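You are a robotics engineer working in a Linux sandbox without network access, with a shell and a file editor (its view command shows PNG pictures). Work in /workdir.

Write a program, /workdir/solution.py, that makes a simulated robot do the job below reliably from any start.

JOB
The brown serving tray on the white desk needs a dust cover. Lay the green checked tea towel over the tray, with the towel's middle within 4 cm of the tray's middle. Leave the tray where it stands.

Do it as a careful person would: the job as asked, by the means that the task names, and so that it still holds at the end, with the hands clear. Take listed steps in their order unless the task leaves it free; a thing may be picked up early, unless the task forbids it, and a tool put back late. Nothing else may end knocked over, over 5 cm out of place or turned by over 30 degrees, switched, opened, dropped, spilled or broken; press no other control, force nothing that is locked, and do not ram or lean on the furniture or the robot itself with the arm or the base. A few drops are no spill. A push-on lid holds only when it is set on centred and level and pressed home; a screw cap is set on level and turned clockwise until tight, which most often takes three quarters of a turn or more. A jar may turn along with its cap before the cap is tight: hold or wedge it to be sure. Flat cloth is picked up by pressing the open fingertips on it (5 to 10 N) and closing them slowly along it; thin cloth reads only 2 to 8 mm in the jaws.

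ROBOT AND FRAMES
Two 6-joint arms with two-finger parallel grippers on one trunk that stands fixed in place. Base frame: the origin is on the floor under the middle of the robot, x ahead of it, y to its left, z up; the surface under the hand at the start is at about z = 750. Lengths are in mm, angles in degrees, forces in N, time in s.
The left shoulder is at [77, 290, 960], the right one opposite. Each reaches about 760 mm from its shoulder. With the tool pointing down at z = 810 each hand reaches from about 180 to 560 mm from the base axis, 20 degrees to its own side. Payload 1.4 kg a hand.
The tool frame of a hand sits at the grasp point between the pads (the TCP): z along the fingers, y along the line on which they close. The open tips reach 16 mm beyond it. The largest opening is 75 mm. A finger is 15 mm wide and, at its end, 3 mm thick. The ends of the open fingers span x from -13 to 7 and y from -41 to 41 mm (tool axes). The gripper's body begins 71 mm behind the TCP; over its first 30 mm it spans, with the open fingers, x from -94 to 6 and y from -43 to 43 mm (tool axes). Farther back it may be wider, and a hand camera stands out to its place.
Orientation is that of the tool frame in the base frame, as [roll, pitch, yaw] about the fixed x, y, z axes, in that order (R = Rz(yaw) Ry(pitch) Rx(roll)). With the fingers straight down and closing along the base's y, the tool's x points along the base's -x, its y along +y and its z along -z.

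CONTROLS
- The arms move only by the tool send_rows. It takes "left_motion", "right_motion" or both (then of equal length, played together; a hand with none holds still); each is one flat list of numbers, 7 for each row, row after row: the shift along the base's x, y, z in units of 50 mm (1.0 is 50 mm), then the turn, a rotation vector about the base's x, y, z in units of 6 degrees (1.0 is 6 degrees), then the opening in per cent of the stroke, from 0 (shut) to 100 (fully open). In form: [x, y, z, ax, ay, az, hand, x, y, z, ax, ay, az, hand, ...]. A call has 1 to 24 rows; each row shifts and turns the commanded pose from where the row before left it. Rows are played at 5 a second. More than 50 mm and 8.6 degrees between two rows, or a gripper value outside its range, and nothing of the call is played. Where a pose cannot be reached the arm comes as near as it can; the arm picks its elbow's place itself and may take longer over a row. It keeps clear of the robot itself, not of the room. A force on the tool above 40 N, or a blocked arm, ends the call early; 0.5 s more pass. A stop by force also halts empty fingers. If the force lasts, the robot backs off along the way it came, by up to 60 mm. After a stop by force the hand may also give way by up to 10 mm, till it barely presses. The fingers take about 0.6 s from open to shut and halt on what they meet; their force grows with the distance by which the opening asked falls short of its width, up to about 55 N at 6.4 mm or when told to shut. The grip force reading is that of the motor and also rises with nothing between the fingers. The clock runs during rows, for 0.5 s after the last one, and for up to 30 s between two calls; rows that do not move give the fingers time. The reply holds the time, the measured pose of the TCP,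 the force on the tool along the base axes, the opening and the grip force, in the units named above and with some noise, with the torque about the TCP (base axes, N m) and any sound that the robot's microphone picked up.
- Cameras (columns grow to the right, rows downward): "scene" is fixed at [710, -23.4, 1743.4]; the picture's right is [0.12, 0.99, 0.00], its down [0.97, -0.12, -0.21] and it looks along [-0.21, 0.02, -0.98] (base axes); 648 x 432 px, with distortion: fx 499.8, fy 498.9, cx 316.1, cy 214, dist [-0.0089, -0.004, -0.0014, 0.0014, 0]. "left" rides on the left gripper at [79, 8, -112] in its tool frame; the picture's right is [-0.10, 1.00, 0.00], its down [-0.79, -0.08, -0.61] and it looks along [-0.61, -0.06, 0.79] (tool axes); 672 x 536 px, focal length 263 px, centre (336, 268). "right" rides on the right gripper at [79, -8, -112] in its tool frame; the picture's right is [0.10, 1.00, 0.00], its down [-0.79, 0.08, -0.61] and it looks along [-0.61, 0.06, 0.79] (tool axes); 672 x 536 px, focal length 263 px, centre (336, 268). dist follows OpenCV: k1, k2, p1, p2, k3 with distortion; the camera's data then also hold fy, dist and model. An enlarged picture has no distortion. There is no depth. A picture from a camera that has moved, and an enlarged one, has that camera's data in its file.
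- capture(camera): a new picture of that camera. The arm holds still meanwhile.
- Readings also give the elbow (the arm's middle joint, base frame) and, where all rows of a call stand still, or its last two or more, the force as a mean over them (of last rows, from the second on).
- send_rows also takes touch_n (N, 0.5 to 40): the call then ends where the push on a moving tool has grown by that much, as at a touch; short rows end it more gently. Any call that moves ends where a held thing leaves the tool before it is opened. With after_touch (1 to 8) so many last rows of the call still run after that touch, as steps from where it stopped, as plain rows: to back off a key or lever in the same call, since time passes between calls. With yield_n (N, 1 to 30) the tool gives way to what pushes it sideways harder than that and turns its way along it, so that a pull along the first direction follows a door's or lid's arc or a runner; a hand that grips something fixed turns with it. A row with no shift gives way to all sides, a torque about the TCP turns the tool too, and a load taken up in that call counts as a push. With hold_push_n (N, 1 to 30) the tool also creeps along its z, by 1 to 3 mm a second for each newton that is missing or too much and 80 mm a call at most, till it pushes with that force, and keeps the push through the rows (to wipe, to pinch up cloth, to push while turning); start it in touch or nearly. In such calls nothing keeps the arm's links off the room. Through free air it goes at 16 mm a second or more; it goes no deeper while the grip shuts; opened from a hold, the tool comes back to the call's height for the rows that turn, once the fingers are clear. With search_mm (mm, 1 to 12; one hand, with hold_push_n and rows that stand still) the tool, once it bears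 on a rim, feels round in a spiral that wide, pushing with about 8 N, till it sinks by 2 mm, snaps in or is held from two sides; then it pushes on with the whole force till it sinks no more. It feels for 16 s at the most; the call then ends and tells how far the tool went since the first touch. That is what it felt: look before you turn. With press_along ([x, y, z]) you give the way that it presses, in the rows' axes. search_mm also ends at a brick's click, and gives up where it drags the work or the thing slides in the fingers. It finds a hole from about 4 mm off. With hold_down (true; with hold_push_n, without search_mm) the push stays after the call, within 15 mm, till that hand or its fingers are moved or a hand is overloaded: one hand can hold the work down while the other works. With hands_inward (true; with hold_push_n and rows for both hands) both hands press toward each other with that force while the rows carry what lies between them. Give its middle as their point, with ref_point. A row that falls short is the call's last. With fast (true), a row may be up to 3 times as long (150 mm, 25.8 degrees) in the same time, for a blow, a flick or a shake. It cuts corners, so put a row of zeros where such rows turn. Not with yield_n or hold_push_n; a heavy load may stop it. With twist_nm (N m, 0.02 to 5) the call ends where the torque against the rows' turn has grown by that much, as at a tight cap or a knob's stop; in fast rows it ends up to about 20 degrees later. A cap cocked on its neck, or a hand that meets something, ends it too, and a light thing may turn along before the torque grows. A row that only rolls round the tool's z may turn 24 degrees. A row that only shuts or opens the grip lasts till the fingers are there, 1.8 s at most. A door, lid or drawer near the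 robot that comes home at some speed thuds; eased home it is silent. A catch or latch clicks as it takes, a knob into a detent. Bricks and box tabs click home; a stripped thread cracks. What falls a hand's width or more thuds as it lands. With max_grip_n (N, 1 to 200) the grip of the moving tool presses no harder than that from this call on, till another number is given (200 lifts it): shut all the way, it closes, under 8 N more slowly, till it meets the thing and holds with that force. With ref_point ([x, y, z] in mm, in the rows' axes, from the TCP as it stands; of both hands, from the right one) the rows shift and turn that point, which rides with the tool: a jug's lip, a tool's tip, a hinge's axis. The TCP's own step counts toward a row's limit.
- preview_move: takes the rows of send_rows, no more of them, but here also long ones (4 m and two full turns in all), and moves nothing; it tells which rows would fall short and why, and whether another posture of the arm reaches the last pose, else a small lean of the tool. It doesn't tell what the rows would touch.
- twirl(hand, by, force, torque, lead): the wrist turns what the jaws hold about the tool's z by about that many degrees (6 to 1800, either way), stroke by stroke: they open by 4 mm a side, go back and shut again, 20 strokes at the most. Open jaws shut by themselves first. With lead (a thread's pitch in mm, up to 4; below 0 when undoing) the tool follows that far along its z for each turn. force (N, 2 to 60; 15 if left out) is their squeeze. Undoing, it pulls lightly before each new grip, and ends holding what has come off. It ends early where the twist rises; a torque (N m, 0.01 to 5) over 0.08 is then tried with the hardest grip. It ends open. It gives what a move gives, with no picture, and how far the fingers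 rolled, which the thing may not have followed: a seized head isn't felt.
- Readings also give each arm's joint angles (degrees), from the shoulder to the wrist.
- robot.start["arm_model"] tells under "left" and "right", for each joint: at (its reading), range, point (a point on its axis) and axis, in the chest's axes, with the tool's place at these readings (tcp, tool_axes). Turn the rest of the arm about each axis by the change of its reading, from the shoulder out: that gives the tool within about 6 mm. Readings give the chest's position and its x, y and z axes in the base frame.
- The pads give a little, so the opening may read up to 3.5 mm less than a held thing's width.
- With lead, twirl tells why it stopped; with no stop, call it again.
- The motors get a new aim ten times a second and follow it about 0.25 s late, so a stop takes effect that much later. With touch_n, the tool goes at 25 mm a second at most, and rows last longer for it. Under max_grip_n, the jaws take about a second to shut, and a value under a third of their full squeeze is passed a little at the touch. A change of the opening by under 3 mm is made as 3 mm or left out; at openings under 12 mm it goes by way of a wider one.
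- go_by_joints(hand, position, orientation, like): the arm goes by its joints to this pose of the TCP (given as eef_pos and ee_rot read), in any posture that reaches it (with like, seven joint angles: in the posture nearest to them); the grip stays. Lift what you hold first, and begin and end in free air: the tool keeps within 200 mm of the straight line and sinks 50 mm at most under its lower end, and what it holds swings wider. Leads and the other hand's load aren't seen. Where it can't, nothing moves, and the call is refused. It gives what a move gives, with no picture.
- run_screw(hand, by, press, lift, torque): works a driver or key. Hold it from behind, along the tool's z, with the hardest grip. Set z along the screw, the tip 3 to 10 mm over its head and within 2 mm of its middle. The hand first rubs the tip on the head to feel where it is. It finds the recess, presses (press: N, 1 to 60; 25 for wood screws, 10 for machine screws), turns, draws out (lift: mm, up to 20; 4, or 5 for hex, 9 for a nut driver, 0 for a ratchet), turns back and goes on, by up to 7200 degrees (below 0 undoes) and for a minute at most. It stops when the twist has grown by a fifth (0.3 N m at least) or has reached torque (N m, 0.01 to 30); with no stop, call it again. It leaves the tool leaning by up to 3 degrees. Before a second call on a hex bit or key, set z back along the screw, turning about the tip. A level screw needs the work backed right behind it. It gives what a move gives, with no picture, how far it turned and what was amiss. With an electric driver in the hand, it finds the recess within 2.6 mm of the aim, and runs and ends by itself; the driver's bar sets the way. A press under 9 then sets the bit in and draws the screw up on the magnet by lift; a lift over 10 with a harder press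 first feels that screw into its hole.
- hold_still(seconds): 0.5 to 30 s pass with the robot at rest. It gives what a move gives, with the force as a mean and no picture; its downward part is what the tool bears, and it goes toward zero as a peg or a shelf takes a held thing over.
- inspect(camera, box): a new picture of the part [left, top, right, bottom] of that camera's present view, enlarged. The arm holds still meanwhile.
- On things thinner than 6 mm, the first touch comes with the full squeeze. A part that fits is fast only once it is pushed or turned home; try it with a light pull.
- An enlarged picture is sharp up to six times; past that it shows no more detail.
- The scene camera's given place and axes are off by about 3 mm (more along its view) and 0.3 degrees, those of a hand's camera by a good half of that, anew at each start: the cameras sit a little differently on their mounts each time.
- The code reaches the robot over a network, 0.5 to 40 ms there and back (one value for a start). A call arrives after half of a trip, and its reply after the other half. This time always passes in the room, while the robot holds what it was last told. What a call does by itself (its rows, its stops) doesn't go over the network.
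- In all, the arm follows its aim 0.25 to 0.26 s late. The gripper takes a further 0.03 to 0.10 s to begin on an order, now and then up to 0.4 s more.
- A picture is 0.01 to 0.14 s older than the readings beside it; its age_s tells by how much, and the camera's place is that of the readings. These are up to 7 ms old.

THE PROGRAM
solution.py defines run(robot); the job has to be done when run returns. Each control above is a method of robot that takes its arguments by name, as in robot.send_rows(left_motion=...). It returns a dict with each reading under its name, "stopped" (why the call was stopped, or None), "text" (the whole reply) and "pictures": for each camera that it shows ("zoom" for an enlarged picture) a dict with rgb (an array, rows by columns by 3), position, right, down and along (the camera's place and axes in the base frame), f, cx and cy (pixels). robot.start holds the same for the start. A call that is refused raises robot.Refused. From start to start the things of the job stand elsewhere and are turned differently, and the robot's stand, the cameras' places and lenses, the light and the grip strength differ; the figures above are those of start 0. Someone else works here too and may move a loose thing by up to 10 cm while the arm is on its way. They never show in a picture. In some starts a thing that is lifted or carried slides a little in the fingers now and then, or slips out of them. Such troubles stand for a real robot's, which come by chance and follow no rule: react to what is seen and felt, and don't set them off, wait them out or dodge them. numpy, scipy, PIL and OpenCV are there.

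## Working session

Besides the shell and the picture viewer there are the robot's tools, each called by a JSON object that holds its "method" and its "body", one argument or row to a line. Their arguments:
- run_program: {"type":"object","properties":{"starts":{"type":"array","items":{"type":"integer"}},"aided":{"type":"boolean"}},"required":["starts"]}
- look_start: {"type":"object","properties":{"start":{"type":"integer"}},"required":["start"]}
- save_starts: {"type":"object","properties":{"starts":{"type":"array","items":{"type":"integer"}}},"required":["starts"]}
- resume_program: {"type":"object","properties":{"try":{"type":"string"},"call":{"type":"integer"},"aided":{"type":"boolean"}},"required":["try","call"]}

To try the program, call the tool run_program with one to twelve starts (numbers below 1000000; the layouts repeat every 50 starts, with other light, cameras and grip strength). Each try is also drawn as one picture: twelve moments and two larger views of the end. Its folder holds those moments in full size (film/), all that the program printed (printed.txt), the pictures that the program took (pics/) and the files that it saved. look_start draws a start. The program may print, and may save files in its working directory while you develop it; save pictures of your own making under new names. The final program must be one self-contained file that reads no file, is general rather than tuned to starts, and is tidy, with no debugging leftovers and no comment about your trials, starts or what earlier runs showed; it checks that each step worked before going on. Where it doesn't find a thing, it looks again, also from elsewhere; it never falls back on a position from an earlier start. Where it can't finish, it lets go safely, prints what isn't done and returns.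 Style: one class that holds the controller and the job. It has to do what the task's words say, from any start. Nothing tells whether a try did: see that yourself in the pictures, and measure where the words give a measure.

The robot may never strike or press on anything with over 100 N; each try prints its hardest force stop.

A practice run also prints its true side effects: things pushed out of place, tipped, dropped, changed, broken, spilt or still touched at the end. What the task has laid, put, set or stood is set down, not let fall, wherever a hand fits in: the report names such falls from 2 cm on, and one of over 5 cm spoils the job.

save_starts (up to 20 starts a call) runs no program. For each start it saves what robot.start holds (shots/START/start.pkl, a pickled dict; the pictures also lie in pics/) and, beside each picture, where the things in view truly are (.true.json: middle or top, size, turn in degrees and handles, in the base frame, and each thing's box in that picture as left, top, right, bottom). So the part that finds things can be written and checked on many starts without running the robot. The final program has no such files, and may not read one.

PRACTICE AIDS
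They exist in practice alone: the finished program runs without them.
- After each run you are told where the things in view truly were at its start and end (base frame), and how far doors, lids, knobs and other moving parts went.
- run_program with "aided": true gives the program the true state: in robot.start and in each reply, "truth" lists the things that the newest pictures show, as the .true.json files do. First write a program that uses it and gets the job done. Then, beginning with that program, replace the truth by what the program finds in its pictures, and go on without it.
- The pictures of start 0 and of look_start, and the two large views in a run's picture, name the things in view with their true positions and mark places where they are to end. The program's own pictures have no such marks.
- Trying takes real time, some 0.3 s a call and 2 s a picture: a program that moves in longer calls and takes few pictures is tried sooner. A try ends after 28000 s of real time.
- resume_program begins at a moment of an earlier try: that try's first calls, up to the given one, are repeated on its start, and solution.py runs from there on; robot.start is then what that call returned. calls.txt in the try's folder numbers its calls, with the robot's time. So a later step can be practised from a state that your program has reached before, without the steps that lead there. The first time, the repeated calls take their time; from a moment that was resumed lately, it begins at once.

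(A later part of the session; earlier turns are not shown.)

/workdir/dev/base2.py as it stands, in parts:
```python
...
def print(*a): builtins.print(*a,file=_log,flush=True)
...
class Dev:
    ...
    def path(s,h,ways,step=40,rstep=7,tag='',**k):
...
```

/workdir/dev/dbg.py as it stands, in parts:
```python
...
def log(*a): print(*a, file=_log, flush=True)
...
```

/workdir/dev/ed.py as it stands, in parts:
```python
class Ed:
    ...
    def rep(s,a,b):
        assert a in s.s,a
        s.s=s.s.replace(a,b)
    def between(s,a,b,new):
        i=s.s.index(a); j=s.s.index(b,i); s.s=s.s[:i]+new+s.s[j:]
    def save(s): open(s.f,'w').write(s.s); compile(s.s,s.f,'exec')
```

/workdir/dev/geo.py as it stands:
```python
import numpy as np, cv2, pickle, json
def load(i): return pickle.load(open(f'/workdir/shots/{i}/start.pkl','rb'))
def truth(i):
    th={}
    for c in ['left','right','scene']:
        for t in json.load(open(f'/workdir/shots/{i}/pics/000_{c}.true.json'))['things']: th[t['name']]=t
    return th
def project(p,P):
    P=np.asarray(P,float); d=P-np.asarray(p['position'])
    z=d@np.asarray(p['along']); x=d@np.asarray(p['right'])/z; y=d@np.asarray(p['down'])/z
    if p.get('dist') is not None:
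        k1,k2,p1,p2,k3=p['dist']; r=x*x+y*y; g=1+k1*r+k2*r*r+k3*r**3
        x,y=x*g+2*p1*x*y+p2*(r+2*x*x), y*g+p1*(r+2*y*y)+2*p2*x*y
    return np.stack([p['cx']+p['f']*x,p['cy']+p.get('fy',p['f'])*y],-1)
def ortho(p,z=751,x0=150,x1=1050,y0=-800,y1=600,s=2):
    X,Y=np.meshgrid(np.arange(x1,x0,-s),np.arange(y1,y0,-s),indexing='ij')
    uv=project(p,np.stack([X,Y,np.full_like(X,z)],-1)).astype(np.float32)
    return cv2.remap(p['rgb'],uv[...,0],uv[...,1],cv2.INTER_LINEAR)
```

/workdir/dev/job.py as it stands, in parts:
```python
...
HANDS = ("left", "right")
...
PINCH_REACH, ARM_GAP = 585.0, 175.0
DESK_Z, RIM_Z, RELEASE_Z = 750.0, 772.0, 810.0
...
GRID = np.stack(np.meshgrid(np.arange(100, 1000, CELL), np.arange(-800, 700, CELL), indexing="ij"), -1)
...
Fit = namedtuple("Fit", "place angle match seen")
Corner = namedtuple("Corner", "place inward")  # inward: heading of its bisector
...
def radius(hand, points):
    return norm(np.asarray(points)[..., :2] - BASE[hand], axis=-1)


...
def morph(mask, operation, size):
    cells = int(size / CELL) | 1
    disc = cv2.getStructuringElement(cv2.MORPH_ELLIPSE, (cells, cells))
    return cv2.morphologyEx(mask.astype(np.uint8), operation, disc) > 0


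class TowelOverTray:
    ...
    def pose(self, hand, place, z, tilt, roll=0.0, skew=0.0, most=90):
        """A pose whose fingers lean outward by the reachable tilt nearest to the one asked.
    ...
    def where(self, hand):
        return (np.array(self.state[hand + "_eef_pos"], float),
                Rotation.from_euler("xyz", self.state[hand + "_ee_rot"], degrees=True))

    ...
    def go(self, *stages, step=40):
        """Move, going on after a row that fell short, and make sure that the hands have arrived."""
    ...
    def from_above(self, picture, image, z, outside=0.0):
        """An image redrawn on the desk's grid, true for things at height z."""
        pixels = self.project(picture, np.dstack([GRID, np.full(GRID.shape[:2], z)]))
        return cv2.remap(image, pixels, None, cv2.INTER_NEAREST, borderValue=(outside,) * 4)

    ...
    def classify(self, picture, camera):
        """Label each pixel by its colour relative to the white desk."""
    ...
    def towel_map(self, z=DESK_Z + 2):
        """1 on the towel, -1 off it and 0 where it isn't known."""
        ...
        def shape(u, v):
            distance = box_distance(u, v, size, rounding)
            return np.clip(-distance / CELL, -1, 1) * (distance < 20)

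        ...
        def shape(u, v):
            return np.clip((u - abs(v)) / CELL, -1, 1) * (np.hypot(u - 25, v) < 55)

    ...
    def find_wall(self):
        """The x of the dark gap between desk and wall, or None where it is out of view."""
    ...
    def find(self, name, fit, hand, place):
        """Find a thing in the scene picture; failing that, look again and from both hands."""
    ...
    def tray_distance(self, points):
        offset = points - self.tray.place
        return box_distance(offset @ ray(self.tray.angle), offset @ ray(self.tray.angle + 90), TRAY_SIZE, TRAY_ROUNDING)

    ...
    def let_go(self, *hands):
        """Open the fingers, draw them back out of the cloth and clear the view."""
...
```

```bash
cd /workdir && cat dev/dbg.py; cat dev/res.sh; ls runs/027_start1007 runs/027_start1007/*
```

```text
# ---- development logging
import sys, traceback
np.set_printoptions(suppress=True, precision=1, linewidth=200)
_log = open('log.txt', 'w')
def log(*a): print(*a, file=_log, flush=True)
class Spy:
    def __init__(s, r): s.r = r; s.start = r.start; s.truth = {t['name']: t for t in r.start.get('truth', [])}
    def __getattr__(s, n):
        def f(**k):
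            r = getattr(s.r, n)(**k)
            if n == 'send_rows':
                for l in r['text'].split('\n'):
                    if not l.startswith(('left_', 'right_', 'chest', 'clock', 'left joints', 'right joints', 'stops so')) and l.strip(): log('  NOTE', l[:200], r['left_joint angles'], r['right_joint angles'])
            if n == 'capture':
                for t in r.get('truth', []) or []:
                    s.truth[t['name']] = t
                    if t['name'] == 'tea towel': log('   towel', np.array(t['centre'], int).tolist(), np.array(t['own_corners'], int).tolist(), 'open', t['lies_open'])
            return r
        return f
class Dbg(TowelOverTray):
    def show(s, tag, h, goal=None):
        L = s.state; p, R = s.where(h)
        log(f"{tag} t={L['clock']} {h[0]} {p.round()} {'' if goal is None else 'err=%s' % (p-goal[0]).round()} F={np.round(L[h+'_wrist_force'])} w={L[h+'_width']} gf={L[h+'_finger_force']} tilt={lean(R):.0f} J7={L[h+'_joint angles'][6]:.0f}")
    def move(s, *st, **k):
        r = super().move(*st, **k); f = sys._getframe(1)
        if f.f_code.co_name == 'go': f = f.f_back
        for h in st[-1]: s.show(' ' + f.f_code.co_name, h, st[-1][h])
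        return r
    def send(s, rows, **k):
        r = super().send(rows, **k)
        if k:
            for h in rows: s.show('PRESS', h)
        return r
    def plan_lay(s, *a):
        p = super().plan_lay(*a); log('plan', round(p.score, 3), p.way, p.width, 'n', p.heading, p.start.round(), p.end.round(), 'run', round(norm(p.start - p.end)), 'tow', round(norm(p.middle - p.landing)), 'off', (p.middle - s.tray.place).round(), 'clutter', len(s.clutter) and (s.clutter.min(0), s.clutter.max(0))); s.last_plan = p; return p
    def locate_corner(s, g, *a):
        c = super().locate_corner(g, *a); t = s.robot.truth.get('tea towel')
        log('corner', c.place, round(c.inward), 'guess', g.place.round(), round(g.inward), '' if not t else 'off %d' % min(norm(np.array(t['own_corners'])[:, :2] - c.place, axis=1))); return c
    def fit_corner(s, g, within=45, z=DESK_Z + 2, seen=0.9):
        c = super().fit_corner(g, within, z, seen)
        if sys._getframe(1).f_code.co_name == 'corner_at_fingers':
            L = sys._getframe(1).f_locals; h = L['hand']
            log('  handview', h, None if c is None else f"{c.place} {c.inward:.0f} guess {g.place} {g.inward:.0f} miss {(s.grip_spot(h, c)[0] - s.fingertips(h)[:2]).round(1)} z {z:.0f}")
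        return c
    def tray_moved(s):
        r = super().tray_moved(); log('TRAYMOVED' if r else 'traystill', s.tray.place, s.tray.angle, s.fit_tray() is not None); return r
    def pinch(s, h):
        r = super().pinch(h); s.show('SHUT', h); return r
    def measure(s, p):
        m, c, o = super().measure(p); t = s.robot.truth; x = ''; e = m - s.tray.place
        if t:
            te = np.array(t['tea towel']['centre'][:2]) - t['tray']['top'][:2]; d = te - ((p.landing if s.holding else p.middle) - s.tray.place)
            x = f"true {te.round()} |{norm(te):.0f}| open {t['tea towel']['lies_open']} al/ac {(d@ray(p.heading))*p.way:.0f},{(d@ray(p.heading+90)):.0f}"
        if not t: x = f"aim {(p.landing if s.holding else p.middle) - s.tray.place}"
        log('HELD' if s.holding else 'RESULT', 'seen', e.round(), f"cov {c:.2f} spr {o:.2f}", x, f"{'SL'[int(p.width > 300)]}{p.way} n{p.heading} run{norm(p.end-p.start):.0f} tow{norm(p.middle-p.landing):.0f}"); return Result(m, c, o)
def run(robot):
    try: globals().get("X", Dbg)(Spy(robot)).run()
    except Trouble as e: log('TROUBLE', e)
# usage: res.sh RUN [notes] -> one block per start
for d in $(ls -d /workdir/runs/$1_start* | sort -t t -k3 -V); do echo "${d##*start}: $(grep -c PRESS $d/log.txt)p $(grep -c handview $d/log.txt)v $(grep -c ^HELD $d/log.txt)L $(grep -E '^(RESULT|TROUBLE)' $d/log.txt | tr '\n' ';' | sed 's/RESULT //g')"; [ -n "$H" ] && grep ^HELD $d/log.txt | cut -c1-120; grep -E "NOTE" $d/log.txt | sed 's/ hand out of reach, approached as far as the arm can//' | cut -c1-130 | head -${2:-3}; done
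runs/027_start1007/calls.txt
runs/027_start1007/film.png
runs/027_start1007/log.txt
runs/027_start1007/printed.txt
runs/027_start1007/solution.py

runs/027_start1007:
calls.txt
film
film.png
log.txt
pics
printed.txt
solution.py

runs/027_start1007/film:
00_0s.png
01_2s.png
02_8s.png
03_14s.png
04_15s.png
05_21s.png
06_21s.png
07_26s.png
08_34s.png
09_40s.png
10_45s.png
11_49s.png

runs/027_start1007/pics:
000_left.json
000_left.png
000_right.json
000_right.png
000_scene.json
000_scene.png
002_scene.json
002_scene.png
003_right.json
003_right.png
008_left.json
008_left.png
013_scene.json
013_scene.png
018_right.json
018_right.png
032_scene.json
032_scene.png
034_left.json
034_left.png
```

```bash
cd /workdir && cat runs/027_start1007/log.txt | cut -c1-200; echo; cat runs/027_start9032/log.txt | cut -c1-200
```

```text
 park t=2.4 l [229. 431. 997.] err=[-1.  1. -3.] F=[3. 2. 0.] w=75.1 gf=0.0 tilt=9 J7=-0
 park t=2.4 r [ 228. -427.  999.] err=[-2.  3. -1.] F=[-4.  2. -4.] w=75.1 gf=0.1 tilt=10 J7=0
plan -0.596 -1 296.0 n 20 [ 670. -173.] [ 576. -207.] run 100 tow 0 off [-37.  29.] clutter (array([ 540., -590.]), array([ 580., -520.]))
plan 0.491 1 418.0 n -5 [410. -30.] [744. -59.] run 335 tow 145 off [-46.   6.] clutter (array([ 540., -590.]), array([ 580., -520.]))
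 touch t=7.1 l [409. 279. 830.] err=[-2.  1.  5.] F=[-7.  1.  1.] w=53.1 gf=0.1 tilt=21 J7=-36
 touch t=8.4 l [414. 279. 784.] err=[5. 0. 3.] F=[1. 1. 2.] w=53.1 gf=0.1 tilt=21 J7=-36
 touch t=9.6 l [411. 278. 772.] err=[ 7. -1.  9.] F=[1. 0. 8.] w=52.8 gf=0.0 tilt=21 J7=-36
  handview left [387.5 307.5] -42 guess [385. 305.] -42 miss [0.7 2.8] z 756
PRESS t=13.0 l [415. 278. 772.]  F=[-1.  2. 11.] w=13.0 gf=0.9 tilt=22 J7=-36
SHUT t=13.9 l [416. 278. 771.]  F=[-1.  0. 10.] w=2.3 gf=60.2 tilt=22 J7=-36
 rise t=15.2 l [396. 278. 803.] err=[-20.   0. -23.] F=[ 1. -0. -3.] w=2.3 gf=59.7 tilt=19 J7=-36
corner [385.  30.] 404 guess [398.  10.] 408 
 touch t=18.6 r [415.  52. 829.] err=[ 3. -4.  4.] F=[-8. -9.  0.] w=53.1 gf=0.0 tilt=21 J7=1
 touch t=20.0 r [413.  57. 784.] err=[2. 2. 4.] F=[ 0. -2.  1.] w=53.1 gf=0.0 tilt=20 J7=1
 touch t=21.1 r [411.  57. 770.] err=[4. 6. 7.] F=[5. 3. 5.] w=53.1 gf=0.0 tilt=21 J7=1
  handview right [382.5  37.5] 400 guess [385.  30.] 404 miss [-1.1  3.6] z 754
PRESS t=26.4 r [415.  65. 768.]  F=[ 0. -1. 11.] w=15.4 gf=0.0 tilt=25 J7=1
SHUT t=27.6 r [416.  66. 768.]  F=[-2. -2.  9.] w=2.3 gf=60.4 tilt=25 J7=1
 rise t=28.9 r [398.  52. 783.] err=[-18. -14. -40.] F=[ 1.  2. -2.] w=2.3 gf=60.4 tilt=21 J7=1
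 draw_near t=36.7 l [235. 260. 798.] err=[ 5. -3.  6.] F=[-0. -1.  3.] w=2.3 gf=59.9 tilt=2 J7=-1
 draw_near t=36.7 r [232.  49. 802.] err=[ 1.  7. 10.] F=[-3. -6.  0.] w=2.3 gf=60.0 tilt=8 J7=1
 let_go t=40.0 l [231. 266. 869.] err=[-4.  1. -3.] F=[ 0.  0. -2.] w=34.2 gf=0.1 tilt=3 J7=-1
 let_go t=41.3 l [312. 288. 979.] err=[ 2.  1. -1.] F=[ 1. -2. -1.] w=34.2 gf=0.0 tilt=20 J7=-0
 park t=43.0 l [ 230.  428. 1002.] err=[ 0. -2.  2.] F=[-3. -4. -1.] w=34.2 gf=0.0 tilt=11 J7=0
 make_room t=44.5 r [258. -44. 816.] err=[-0. -5. -9.] F=[ 3.  5. -1.] w=2.3 gf=59.9 tilt=4 J7=-0
 look_with t=46.8 l [448. 207. 962.] err=[-0.  4.  2.] F=[-9.  3. -4.] w=34.2 gf=0.1 tilt=3 J7=0
 park t=49.0 l [ 232.  431. 1000.] err=[2. 1. 0.] F=[4. 1. 2.] w=34.2 gf=0.1 tilt=10 J7=-0
TROUBLE a corner of the towel was not found

 park t=2.8 l [228. 430. 999.] err=[-2. -0. -1.] F=[-3. -3. -4.] w=75.0 gf=0.1 tilt=10 J7=0
 park t=2.8 r [ 232. -429. 1000.] err=[2. 1. 0.] F=[ 3. -2.  2.] w=75.0 gf=0.0 tilt=10 J7=1
plan -0.808 -1 296.0 n -10 [ 431. -370.] [ 333. -353.] run 100 tow 0 off [-29.  66.] clutter (array([ 460., -750.]), array([ 520., -660.]))
plan 0.854 1 418.0 n 10 [ 332. -449.] [ 588. -404.] run 260 tow 36 off [1. 1.] clutter (array([ 460., -750.]), array([ 520., -660.]))
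 touch t=7.5 l [402. 274. 826.] err=[1. 2. 0.] F=[-5.  1.  2.] w=52.9 gf=0.1 tilt=20 J7=-36
 touch t=8.9 l [403. 275. 784.] err=[3. 1. 3.] F=[ 2. -0.  1.] w=52.9 gf=0.0 tilt=21 J7=-36
 touch t=10.0 l [402. 274. 771.] err=[ 8. -1.  9.] F=[ 0. -1.  8.] w=52.9 gf=0.0 tilt=21 J7=-36
  handview left [392.5 307.5] -50 guess [375. 300.] -42 miss [7.4 2.4] z 756
 rise t=11.4 l [390. 274. 809.] err=[-12.   0. -17.] F=[ 1. -0. -2.] w=52.9 gf=0.1 tilt=19 J7=-36
 touch t=12.6 l [407. 275. 785.] err=[-0. -1.  5.] F=[-4.  0.  1.] w=52.9 gf=0.1 tilt=20 J7=-36
 touch t=13.7 l [412. 275. 772.] err=[11. -1.  9.] F=[-1. -0.  6.] w=52.9 gf=0.2 tilt=22 J7=-36
  handview left [387.5 307.5] -42 guess [392.5 307.5] -50 miss [-1.4  5.8] z 756
PRESS t=18.5 l [420. 276. 770.]  F=[ 1.  0. 12.] w=14.5 gf=1.1 tilt=24 J7=-36
SHUT t=19.5 l [421. 276. 771.]  F=[ 1.  0. 10.] w=2.1 gf=51.9 tilt=24 J7=-36
 rise t=20.8 l [397. 277. 802.] err=[-24.   2. -23.] F=[ 0. -0. -2.] w=2.1 gf=52.3 tilt=20 J7=-36
corner [377.5  25. ] 408 guess [390.  10.] 408 
 touch t=24.3 r [403.  53. 831.] err=[ 0. -0.  6.] F=[-8. -7.  0.] w=52.9 gf=0.1 tilt=21 J7=-2
 touch t=25.6 r [403.  52. 784.] err=[ 2. -0.  3.] F=[-1. -2.  2.] w=52.9 gf=0.0 tilt=20 J7=-3
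 touch t=26.7 r [401.  52. 774.] err=[ 3.  5. 11.] F=[3. 2. 8.] w=52.9 gf=0.0 tilt=21 J7=-3
  handview right [375.  45.] 400 guess [377.5  25. ] 408 miss [ 1.9 15.4] z 758
 rise t=28.2 r [392.  44. 798.] err=[ -8.  -8. -30.] F=[ 3.  2. -3.] w=52.9 gf=0.1 tilt=18 J7=-3
 touch t=29.3 r [404.  67. 794.] err=[ 1.  0. 14.] F=[-1. -2.  1.] w=52.9 gf=0.0 tilt=21 J7=-2
 touch t=30.9 r [406.  69. 775.] err=[ 6.  6. 12.] F=[1. 1. 7.] w=52.9 gf=0.2 tilt=22 J7=-2
  handview right [375.   47.5] 404 guess [375.  45.] 400 miss [-5.2  3. ] z 760
PRESS t=36.5 r [411.  76. 775.]  F=[ 1. -1. 10.] w=13.6 gf=0.8 tilt=25 J7=-2
SHUT t=37.7 r [411.  77. 775.]  F=[ 0. -1.  9.] w=2.3 gf=52.2 tilt=25 J7=-2
 rise t=39.0 r [396.  67. 789.] err=[-15. -10. -41.] F=[ 1.  2. -2.] w=2.3 gf=51.9 tilt=21 J7=-2
 draw_near t=46.1 l [238. 261. 797.] err=[ 6. -3.  5.] F=[-0. -3.  2.] w=2.1 gf=52.2 tilt=2 J7=0
 draw_near t=46.1 r [230.  65. 803.] err=[ 0.  6. 11.] F=[-1. -1.  1.] w=2.3 gf=52.0 tilt=8 J7=1
 let_go t=49.1 l [232. 267. 866.] err=[-7.  1. -4.] F=[ 1.  1. -3.] w=34.0 gf=0.0 tilt=3 J7=0
 let_go t=50.5 l [312. 289. 978.] err=[ 2.  1. -2.] F=[-3. -1. -5.] w=34.0 gf=0.0 tilt=20 J7=-0
 park t=52.2 l [ 230.  430. 1002.] err=[ 0. -0.  2.] F=[-2. -3. -5.] w=34.0 gf=0.2 tilt=11 J7=0
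 make_room t=53.7 r [256. -38. 822.] err=[-2. -5. -6.] F=[ 2.  3. -0.] w=2.3 gf=52.2 tilt=4 J7=-0
 look_with t=56.1 l [447. 202. 965.] err=[-1. -1.  5.] F=[-10.   3.  -4.] w=34.0 gf=0.1 tilt=2 J7=1
 park t=58.3 l [234. 429. 997.] err=[ 4. -1. -3.] F=[1. 0. 0.] w=34.0 gf=0.1 tilt=10 J7=0
TROUBLE a corner of the towel was not found
```

View /workdir/runs/027_start1007/film.png

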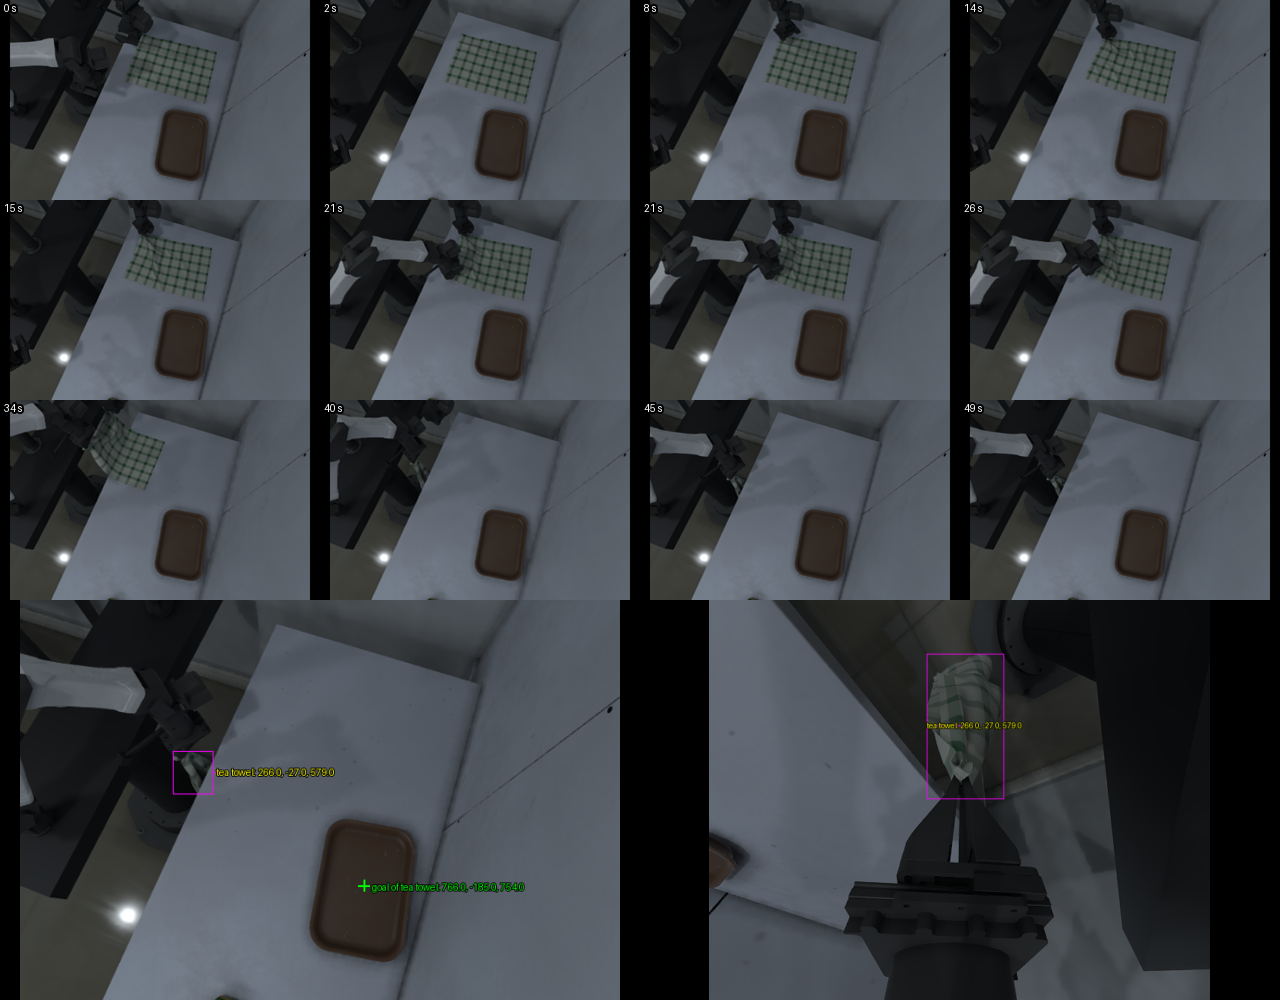

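```bash
cd /workdir && cat dev/t_plan.py; cat dev/ed.py; ls runs | sed 's/_start.*//' | uniq -c | tail -12; cat dev/fin.py
```

```text
import sys,time; sys.path.insert(0,'dev')
from geo import load,truth
from job import *
class R: pass
for i in range(50):
    r=R(); r.start=load(i); t=truth(i); j=TowelOverTray(r); t0=time.time()
    j.tray=Fit(np.array(t['tray']['top'][:2]),t['tray']['yaw'],1,1); c=np.array(t['tea towel']['centre'][:2]); j.wall=c[0]+305
    j.fit_corner=lambda *a:None
    h,p=j.choose_hold(Fit(c,3.,1,1))
    C=p.middle
    print(i,j.tray.place,round(wrap(j.tray.angle,180)),'SL'[int(p.width>300)],p.way,'n',p.heading,'sc %.2f'%p.score,'off',(C-j.tray.place).round(),'run',round(norm(p.end-p.start)),round(norm(p.middle-p.landing)),end=' | ' if i%2==0 else '\n')
print(time.time()-t0)
class Ed:
    def __init__(s,f='/workdir/dev/job.py'): s.f=f; s.s=open(f).read()
    def rep(s,a,b):
        assert a in s.s,a
        s.s=s.s.replace(a,b)
    def between(s,a,b,new):
        i=s.s.index(a); j=s.s.index(b,i); s.s=s.s[:i]+new+s.s[j:]
    def save(s): open(s.f,'w').write(s.s); compile(s.s,s.f,'exec')
      2 018
      4 019
     12 020
      1 021
     12 022
     12 023
      3 024
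     10 025
      8 026
     12 027
      1 x008_19
      1 x008_27
# final scene pictures of a run, cropped round the tray: fin.py RUN cols [index]
import sys,glob,json,cv2,numpy as np,re
sys.path.insert(0,'/workdir/dev'); from geo import truth
run=sys.argv[1]; cols=int(sys.argv[2]); idx=[int(i) for i in sys.argv[3].split(',')] if len(sys.argv)>3 else [-1]
ims=[]; W=1600//cols
for d in sorted(glob.glob(f'/workdir/runs/{run}_start*'),key=lambda s:int(s.split('start')[1])):
  n=int(d.split('start')[1]); T=np.array(truth(n%50)['tray']['top'][:2])
  for i in idx:
    f=sorted(glob.glob(d+'/pics/*scene.png'))[i]; j=json.load(open(f[:-3]+'json')); im=cv2.imread(f)
    g=np.linspace(-290,290,W); X,Y=np.meshgrid(T[0]-g,T[1]-g,indexing='ij'); P=np.dstack([X,Y,np.full(X.shape,765.)])-j['position']
    dep=P@np.array(j['along']); u=j['cx']+j['f']*(P@np.array(j['right']))/dep; v=j['cy']+j.get('fy',j['f'])*(P@np.array(j['down']))/dep
    o=cv2.remap(im,u.astype('f4'),v.astype('f4'),cv2.INTER_CUBIC); o=cv2.convertScaleAbs(o,alpha=190/max(np.percentile(o,90),1))
    cv2.putText(o,str(n),(4,18),0,.6,(0,0,255),2); cv2.drawMarker(o,(W//2,W//2),(0,0,255),0,10); ims.append(o)
while len(ims)%cols: ims.append(np.zeros_like(ims[0]))
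cv2.imwrite('/workdir/pics/m.png',np.vstack([np.hstack(ims[i:i+cols]) for i in range(0,len(ims),cols)]))
```

```bash
cd /workdir && cat dev/geo.py; cat > dev/t_edge.py <<'E'
import sys,glob,json; sys.path.insert(0,'dev')
from geo import truth
from job import *
from PIL import Image
import matplotlib
E
python3 -c "import matplotlib" ; ls runs/022_start*/pics/002_scene.png runs/02[0-7]_start*/pics/002_scene.png | wc -l; cat runs/027_start1007/pics/002_scene.json
```

```text
import numpy as np, cv2, pickle, json
def load(i): return pickle.load(open(f'/workdir/shots/{i}/start.pkl','rb'))
def truth(i):
    th={}
    for c in ['left','right','scene']:
        for t in json.load(open(f'/workdir/shots/{i}/pics/000_{c}.true.json'))['things']: th[t['name']]=t
    return th
def project(p,P):
    P=np.asarray(P,float); d=P-np.asarray(p['position'])
    z=d@np.asarray(p['along']); x=d@np.asarray(p['right'])/z; y=d@np.asarray(p['down'])/z
    if p.get('dist') is not None:
        k1,k2,p1,p2,k3=p['dist']; r=x*x+y*y; g=1+k1*r+k2*r*r+k3*r**3
        x,y=x*g+2*p1*x*y+p2*(r+2*x*x), y*g+p1*(r+2*y*y)+2*p2*x*y
    return np.stack([p['cx']+p['f']*x,p['cy']+p.get('fy',p['f'])*y],-1)
def ortho(p,z=751,x0=150,x1=1050,y0=-800,y1=600,s=2):
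    X,Y=np.meshgrid(np.arange(x1,x0,-s),np.arange(y1,y0,-s),indexing='ij')
    uv=project(p,np.stack([X,Y,np.full_like(X,z)],-1)).astype(np.float32)
    return cv2.remap(p['rgb'],uv[...,0],uv[...,1],cv2.INTER_LINEAR)
81
{"position": [686.4, -312.6, 1715.6], "right": [0.9432, 0.3323, 0.0], "down": [0.3167, -0.8988, -0.3031], "along": [-0.1007, 0.2859, -0.9529], "f": 446.2, "cx": 316.1, "cy": 214.0, "fy": 445.3, "dist": [-0.0089, -0.004, -0.0014, 0.0014, 0], "model": "radial", "age_s": 0.027}Traceback (most recent call last):
  File "<string>", line 1, in <module>
    import matplotlib
ModuleNotFoundError: No module named 'matplotlib'
```

```bash
cd /workdir && cat > dev/t_edge.py <<'E'
import sys,glob,json; sys.path.insert(0,'dev')
from geo import truth,ortho
from job import *
from PIL import Image
ims=[]
for d in sorted(glob.glob('runs/027_start*')+glob.glob('runs/022_start*')):
    n=int(d.split('start')[1]); f=d+'/pics/002_scene'
    p=json.load(open(f+'.json')); p['rgb']=np.array(Image.open(f+'.png').convert('RGB'))
    o=ortho(p,750,100,1000,-800,700,4); o=cv2.convertScaleAbs(o,alpha=220/np.percentile(o,90))
    e=truth(n%50)['tea towel']['centre'][0]-300
    cv2.line(o,(0,int((1000-e)/4)),(20,int((1000-e)/4)),(255,0,0),1); cv2.putText(o,str(n),(4,14),0,.5,(255,0,0),1); ims.append(o)
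Image.fromarray(np.vstack([np.hstack(ims[i:i+4]) for i in range(0,24,4)])).save('pics/m.png')
E
python3 dev/t_edge.py
```

```text
(no output)
```

View /workdir/pics/m.png

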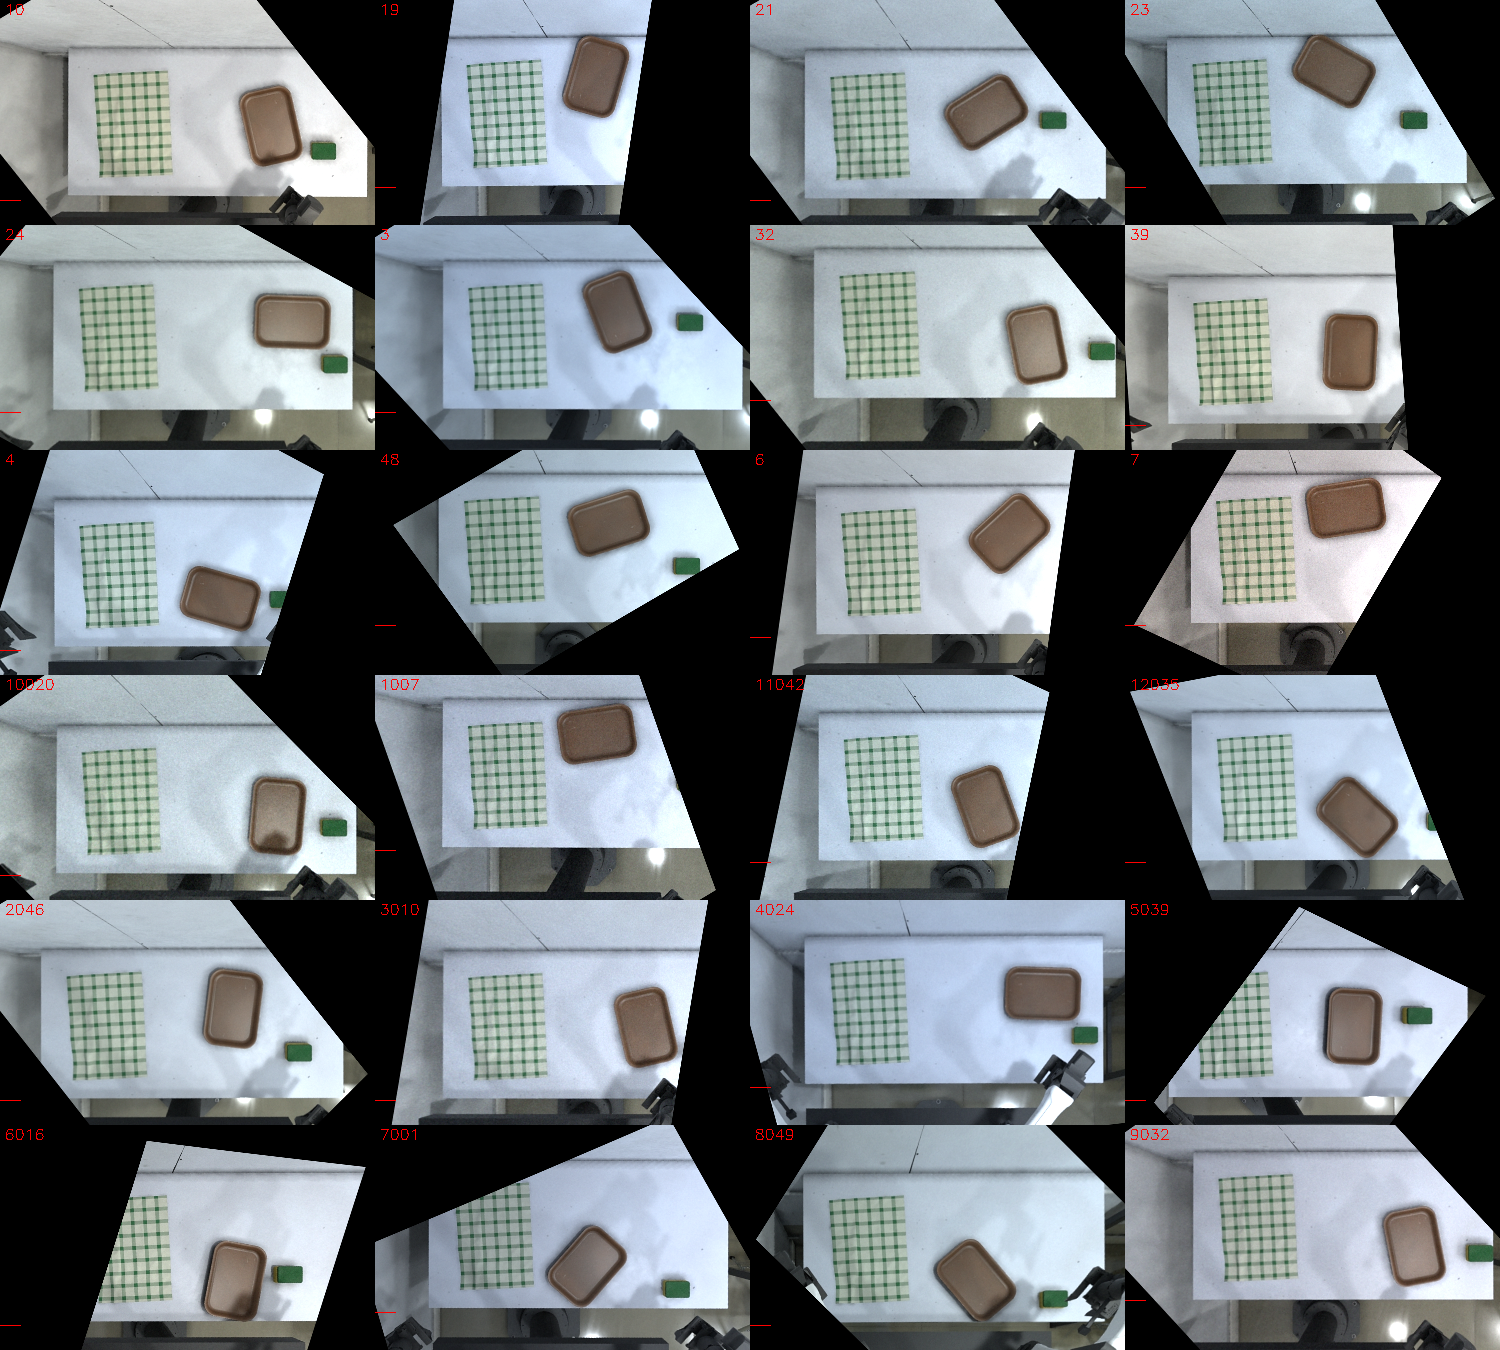

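```bash
cd /workdir && cat > dev/p1.py <<'E'
import sys; sys.path.insert(0,'dev')
from ed import Ed
e=Ed()
e.between("    def find_wall(self):","    def find(self, name",'''    def find_desk_ends(self):
        """The x of the desk's front edge and of the wall; where one doesn't show, the things on the desk bound it."""
        picture = self.views[0][0]
        things = (self.towel_map() > 0) | (self.tray_distance(GRID) < 0)
        level = self.from_above(picture, np.log(picture["rgb"].astype(np.float32).mean(-1) + 2), DESK_Z, np.nan)
        level[morph(things, cv2.MORPH_DILATE, 20)] = np.nan

        def lines(contrast, least):
            rows = [row[np.isfinite(row)] for row in contrast]
            return GRID[8:-8, 0, 0][[len(row) > 50 and np.median(row) > least for row in rows]]

        nearer, here, farther = level[:-16], level[8:-8], level[16:]
        steps, gaps = lines(np.minimum(here, farther) - nearer, 0.3), lines(np.minimum(nearer, farther) - here, 0.25)
        first, last = GRID[things, 0].min(), GRID[things, 0].max()
        return max(steps[steps < first + 60] - 18, default=first - 30), min(gaps[gaps > last - 60], default=last + 30)

''')
e.rep('''        self.wall = self.find_wall() or max(GRID[(self.towel_map() > 0) | (self.tray_distance(GRID) < 0), 0]) + 30
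''','''        self.front, self.wall = self.find_desk_ends()
''')
e.rep("        self.wall = None\n","        self.front = self.wall = None\n")
e.between("        pull = min(range(0, 260, 5)","        self.let_go(hand)\n        return Corner(far",'''        pull = min(range(0, 260, 5), key=lambda p: abs(radius(hand, spot - p * along) - PINCH_REACH + 35))
        places = {h: self.where(h)[0][:2] for h in HANDS}
        room = min(place[0] for place in places.values()) - max(self.front + 25, 230)
        drag = np.clip(room / max(along[0], 0.1), 0, pull)
        # Where the desk ends, raising the edge draws the cloth on; its slack is then folded onto the desk.
        lift = min(1.45 * (pull - drag), 220)
        self.go(*({h: self.pose(h, places[h] - shift * along, DESK_Z + 42 + height, 0 if h == hand else 20) for h in HANDS}
                  for shift, height in ((drag, 0), (drag, lift), (drag - lift / 6, 0))), step=14)
''')
e.save()
E
python3 dev/p1.py
cat > dev/t_edge.py <<'E'
import sys,glob,json; sys.path.insert(0,'dev')
from geo import truth,load
from job import *
from PIL import Image
class R: pass
out=[]
for d in sorted(glob.glob('runs/02[0-7]_start*')):
    n=int(d.split('start')[1]); f=d+'/pics/002_scene'
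    p=json.load(open(f+'.json')); p['rgb']=np.array(Image.open(f+'.png').convert('RGB'))
    r=R(); r.start=load(n%50); j=TowelOverTray(r); j.arm_mask=lambda p: np.zeros(p['rgb'].shape[:2],bool)
    j.views=[(p,j.classify(p,'scene'))]; t=truth(n%50)
    j.tray=Fit(np.array(t['tray']['top'][:2]),t['tray']['yaw'],1,1); c=t['tea towel']['centre'][0]
    a,b=j.find_desk_ends(); out.append(f"{n}:{a-c:.0f},{b-c:.0f}")
print(' '.join(out))
for X in (500,550,600): print(X,[(i,int(truth(i)['tea towel']['centre'][1])) for i in range(50) if abs(truth(i)['tea towel']['centre'][0]-X)<10])
E
python3 dev/t_edge.py
```

```text
Traceback (most recent call last):
  File "/workdir/dev/t_edge.py", line 9, in <module>
    p=json.load(open(f+'.json')); p['rgb']=np.array(Image.open(f+'.png').convert('RGB'))
                ~~~~^^^^^^^^^^^
FileNotFoundError: [Errno 2] No such file or directory: 'runs/021_start53/pics/002_scene.json'
```

```bash
cd /workdir && sed -i "s#glob.glob('runs/02\[0-7\]_start\*')#[f[:-19] for f in glob.glob('runs/02[0-7]_start*/pics/002_scene.png')]#" dev/t_edge.py && python3 dev/t_edge.py
```

```text
50:-278,312 52:-278,310 53:-288,300 55:-278,312 56:-283,302 57:-283,308 59:-286,300 60:-293,300 61:-296,298 63:-283,305 69:-290,298 89:-288,308 10:-280,308 19:-290,300 21:-293,300 23:-283,305 24:-286,302 3:-286,305 32:-288,305 39:-290,298 4:-283,302 48:-288,302 6:-283,308 7:-288,305 101:-283,308 103:-288,302 104:-288,305 106:-290,302 110:-278,312 111:-280,310 119:-286,305 121:-288,302 123:-290,300 135:-290,302 139:-288,300 146:-288,300 101:-283,308 104:-288,305 139:-288,300 101:-283,308 103:-288,302 104:-288,305 106:-290,302 110:-278,312 111:-280,310 119:-286,305 121:-288,302 139:-288,300 146:-288,300 101:-283,308 103:-288,302 104:-288,305 110:-278,312 121:-288,302 133:-293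,298 140:-288,302 146:-288,300 10020:-293,298 1007:-288,305 11042:-288,300 12035:-288,305 2046:-290,305 3010:-293,298 4024:-280,308 5039:-286,302 6016:-283,310 7001:-280,308 8049:-286,310 9032:-296,295
500 [(2, 221), (4, 221), (5, 221), (10, 171), (16, 171), (20, 221), (21, 221), (28, 271), (39, 271), (40, 271), (41, 221), (46, 271), (49, 221)]
550 [(0, 221), (1, 221), (3, 171), (6, 171), (8, 171), (11, 221), (13, 271), (15, 271), (18, 221), (19, 171), (22, 171), (23, 271), (24, 221), (25, 221), (26, 221), (29, 171), (30, 271), (31, 221), (33, 171), (35, 171), (37, 271), (42, 171), (43, 271), (44, 271), (47, 221)]
600 [(7, 171), (9, 221), (12, 271), (14, 221), (17, 221), (27, 271), (32, 171), (34, 271), (36, 271), (38, 221), (45, 221), (48, 171)]
```

```bash
cd /workdir && cat dev/job.py dev/dbg.py > solution.py
```

```text
(no output)
```

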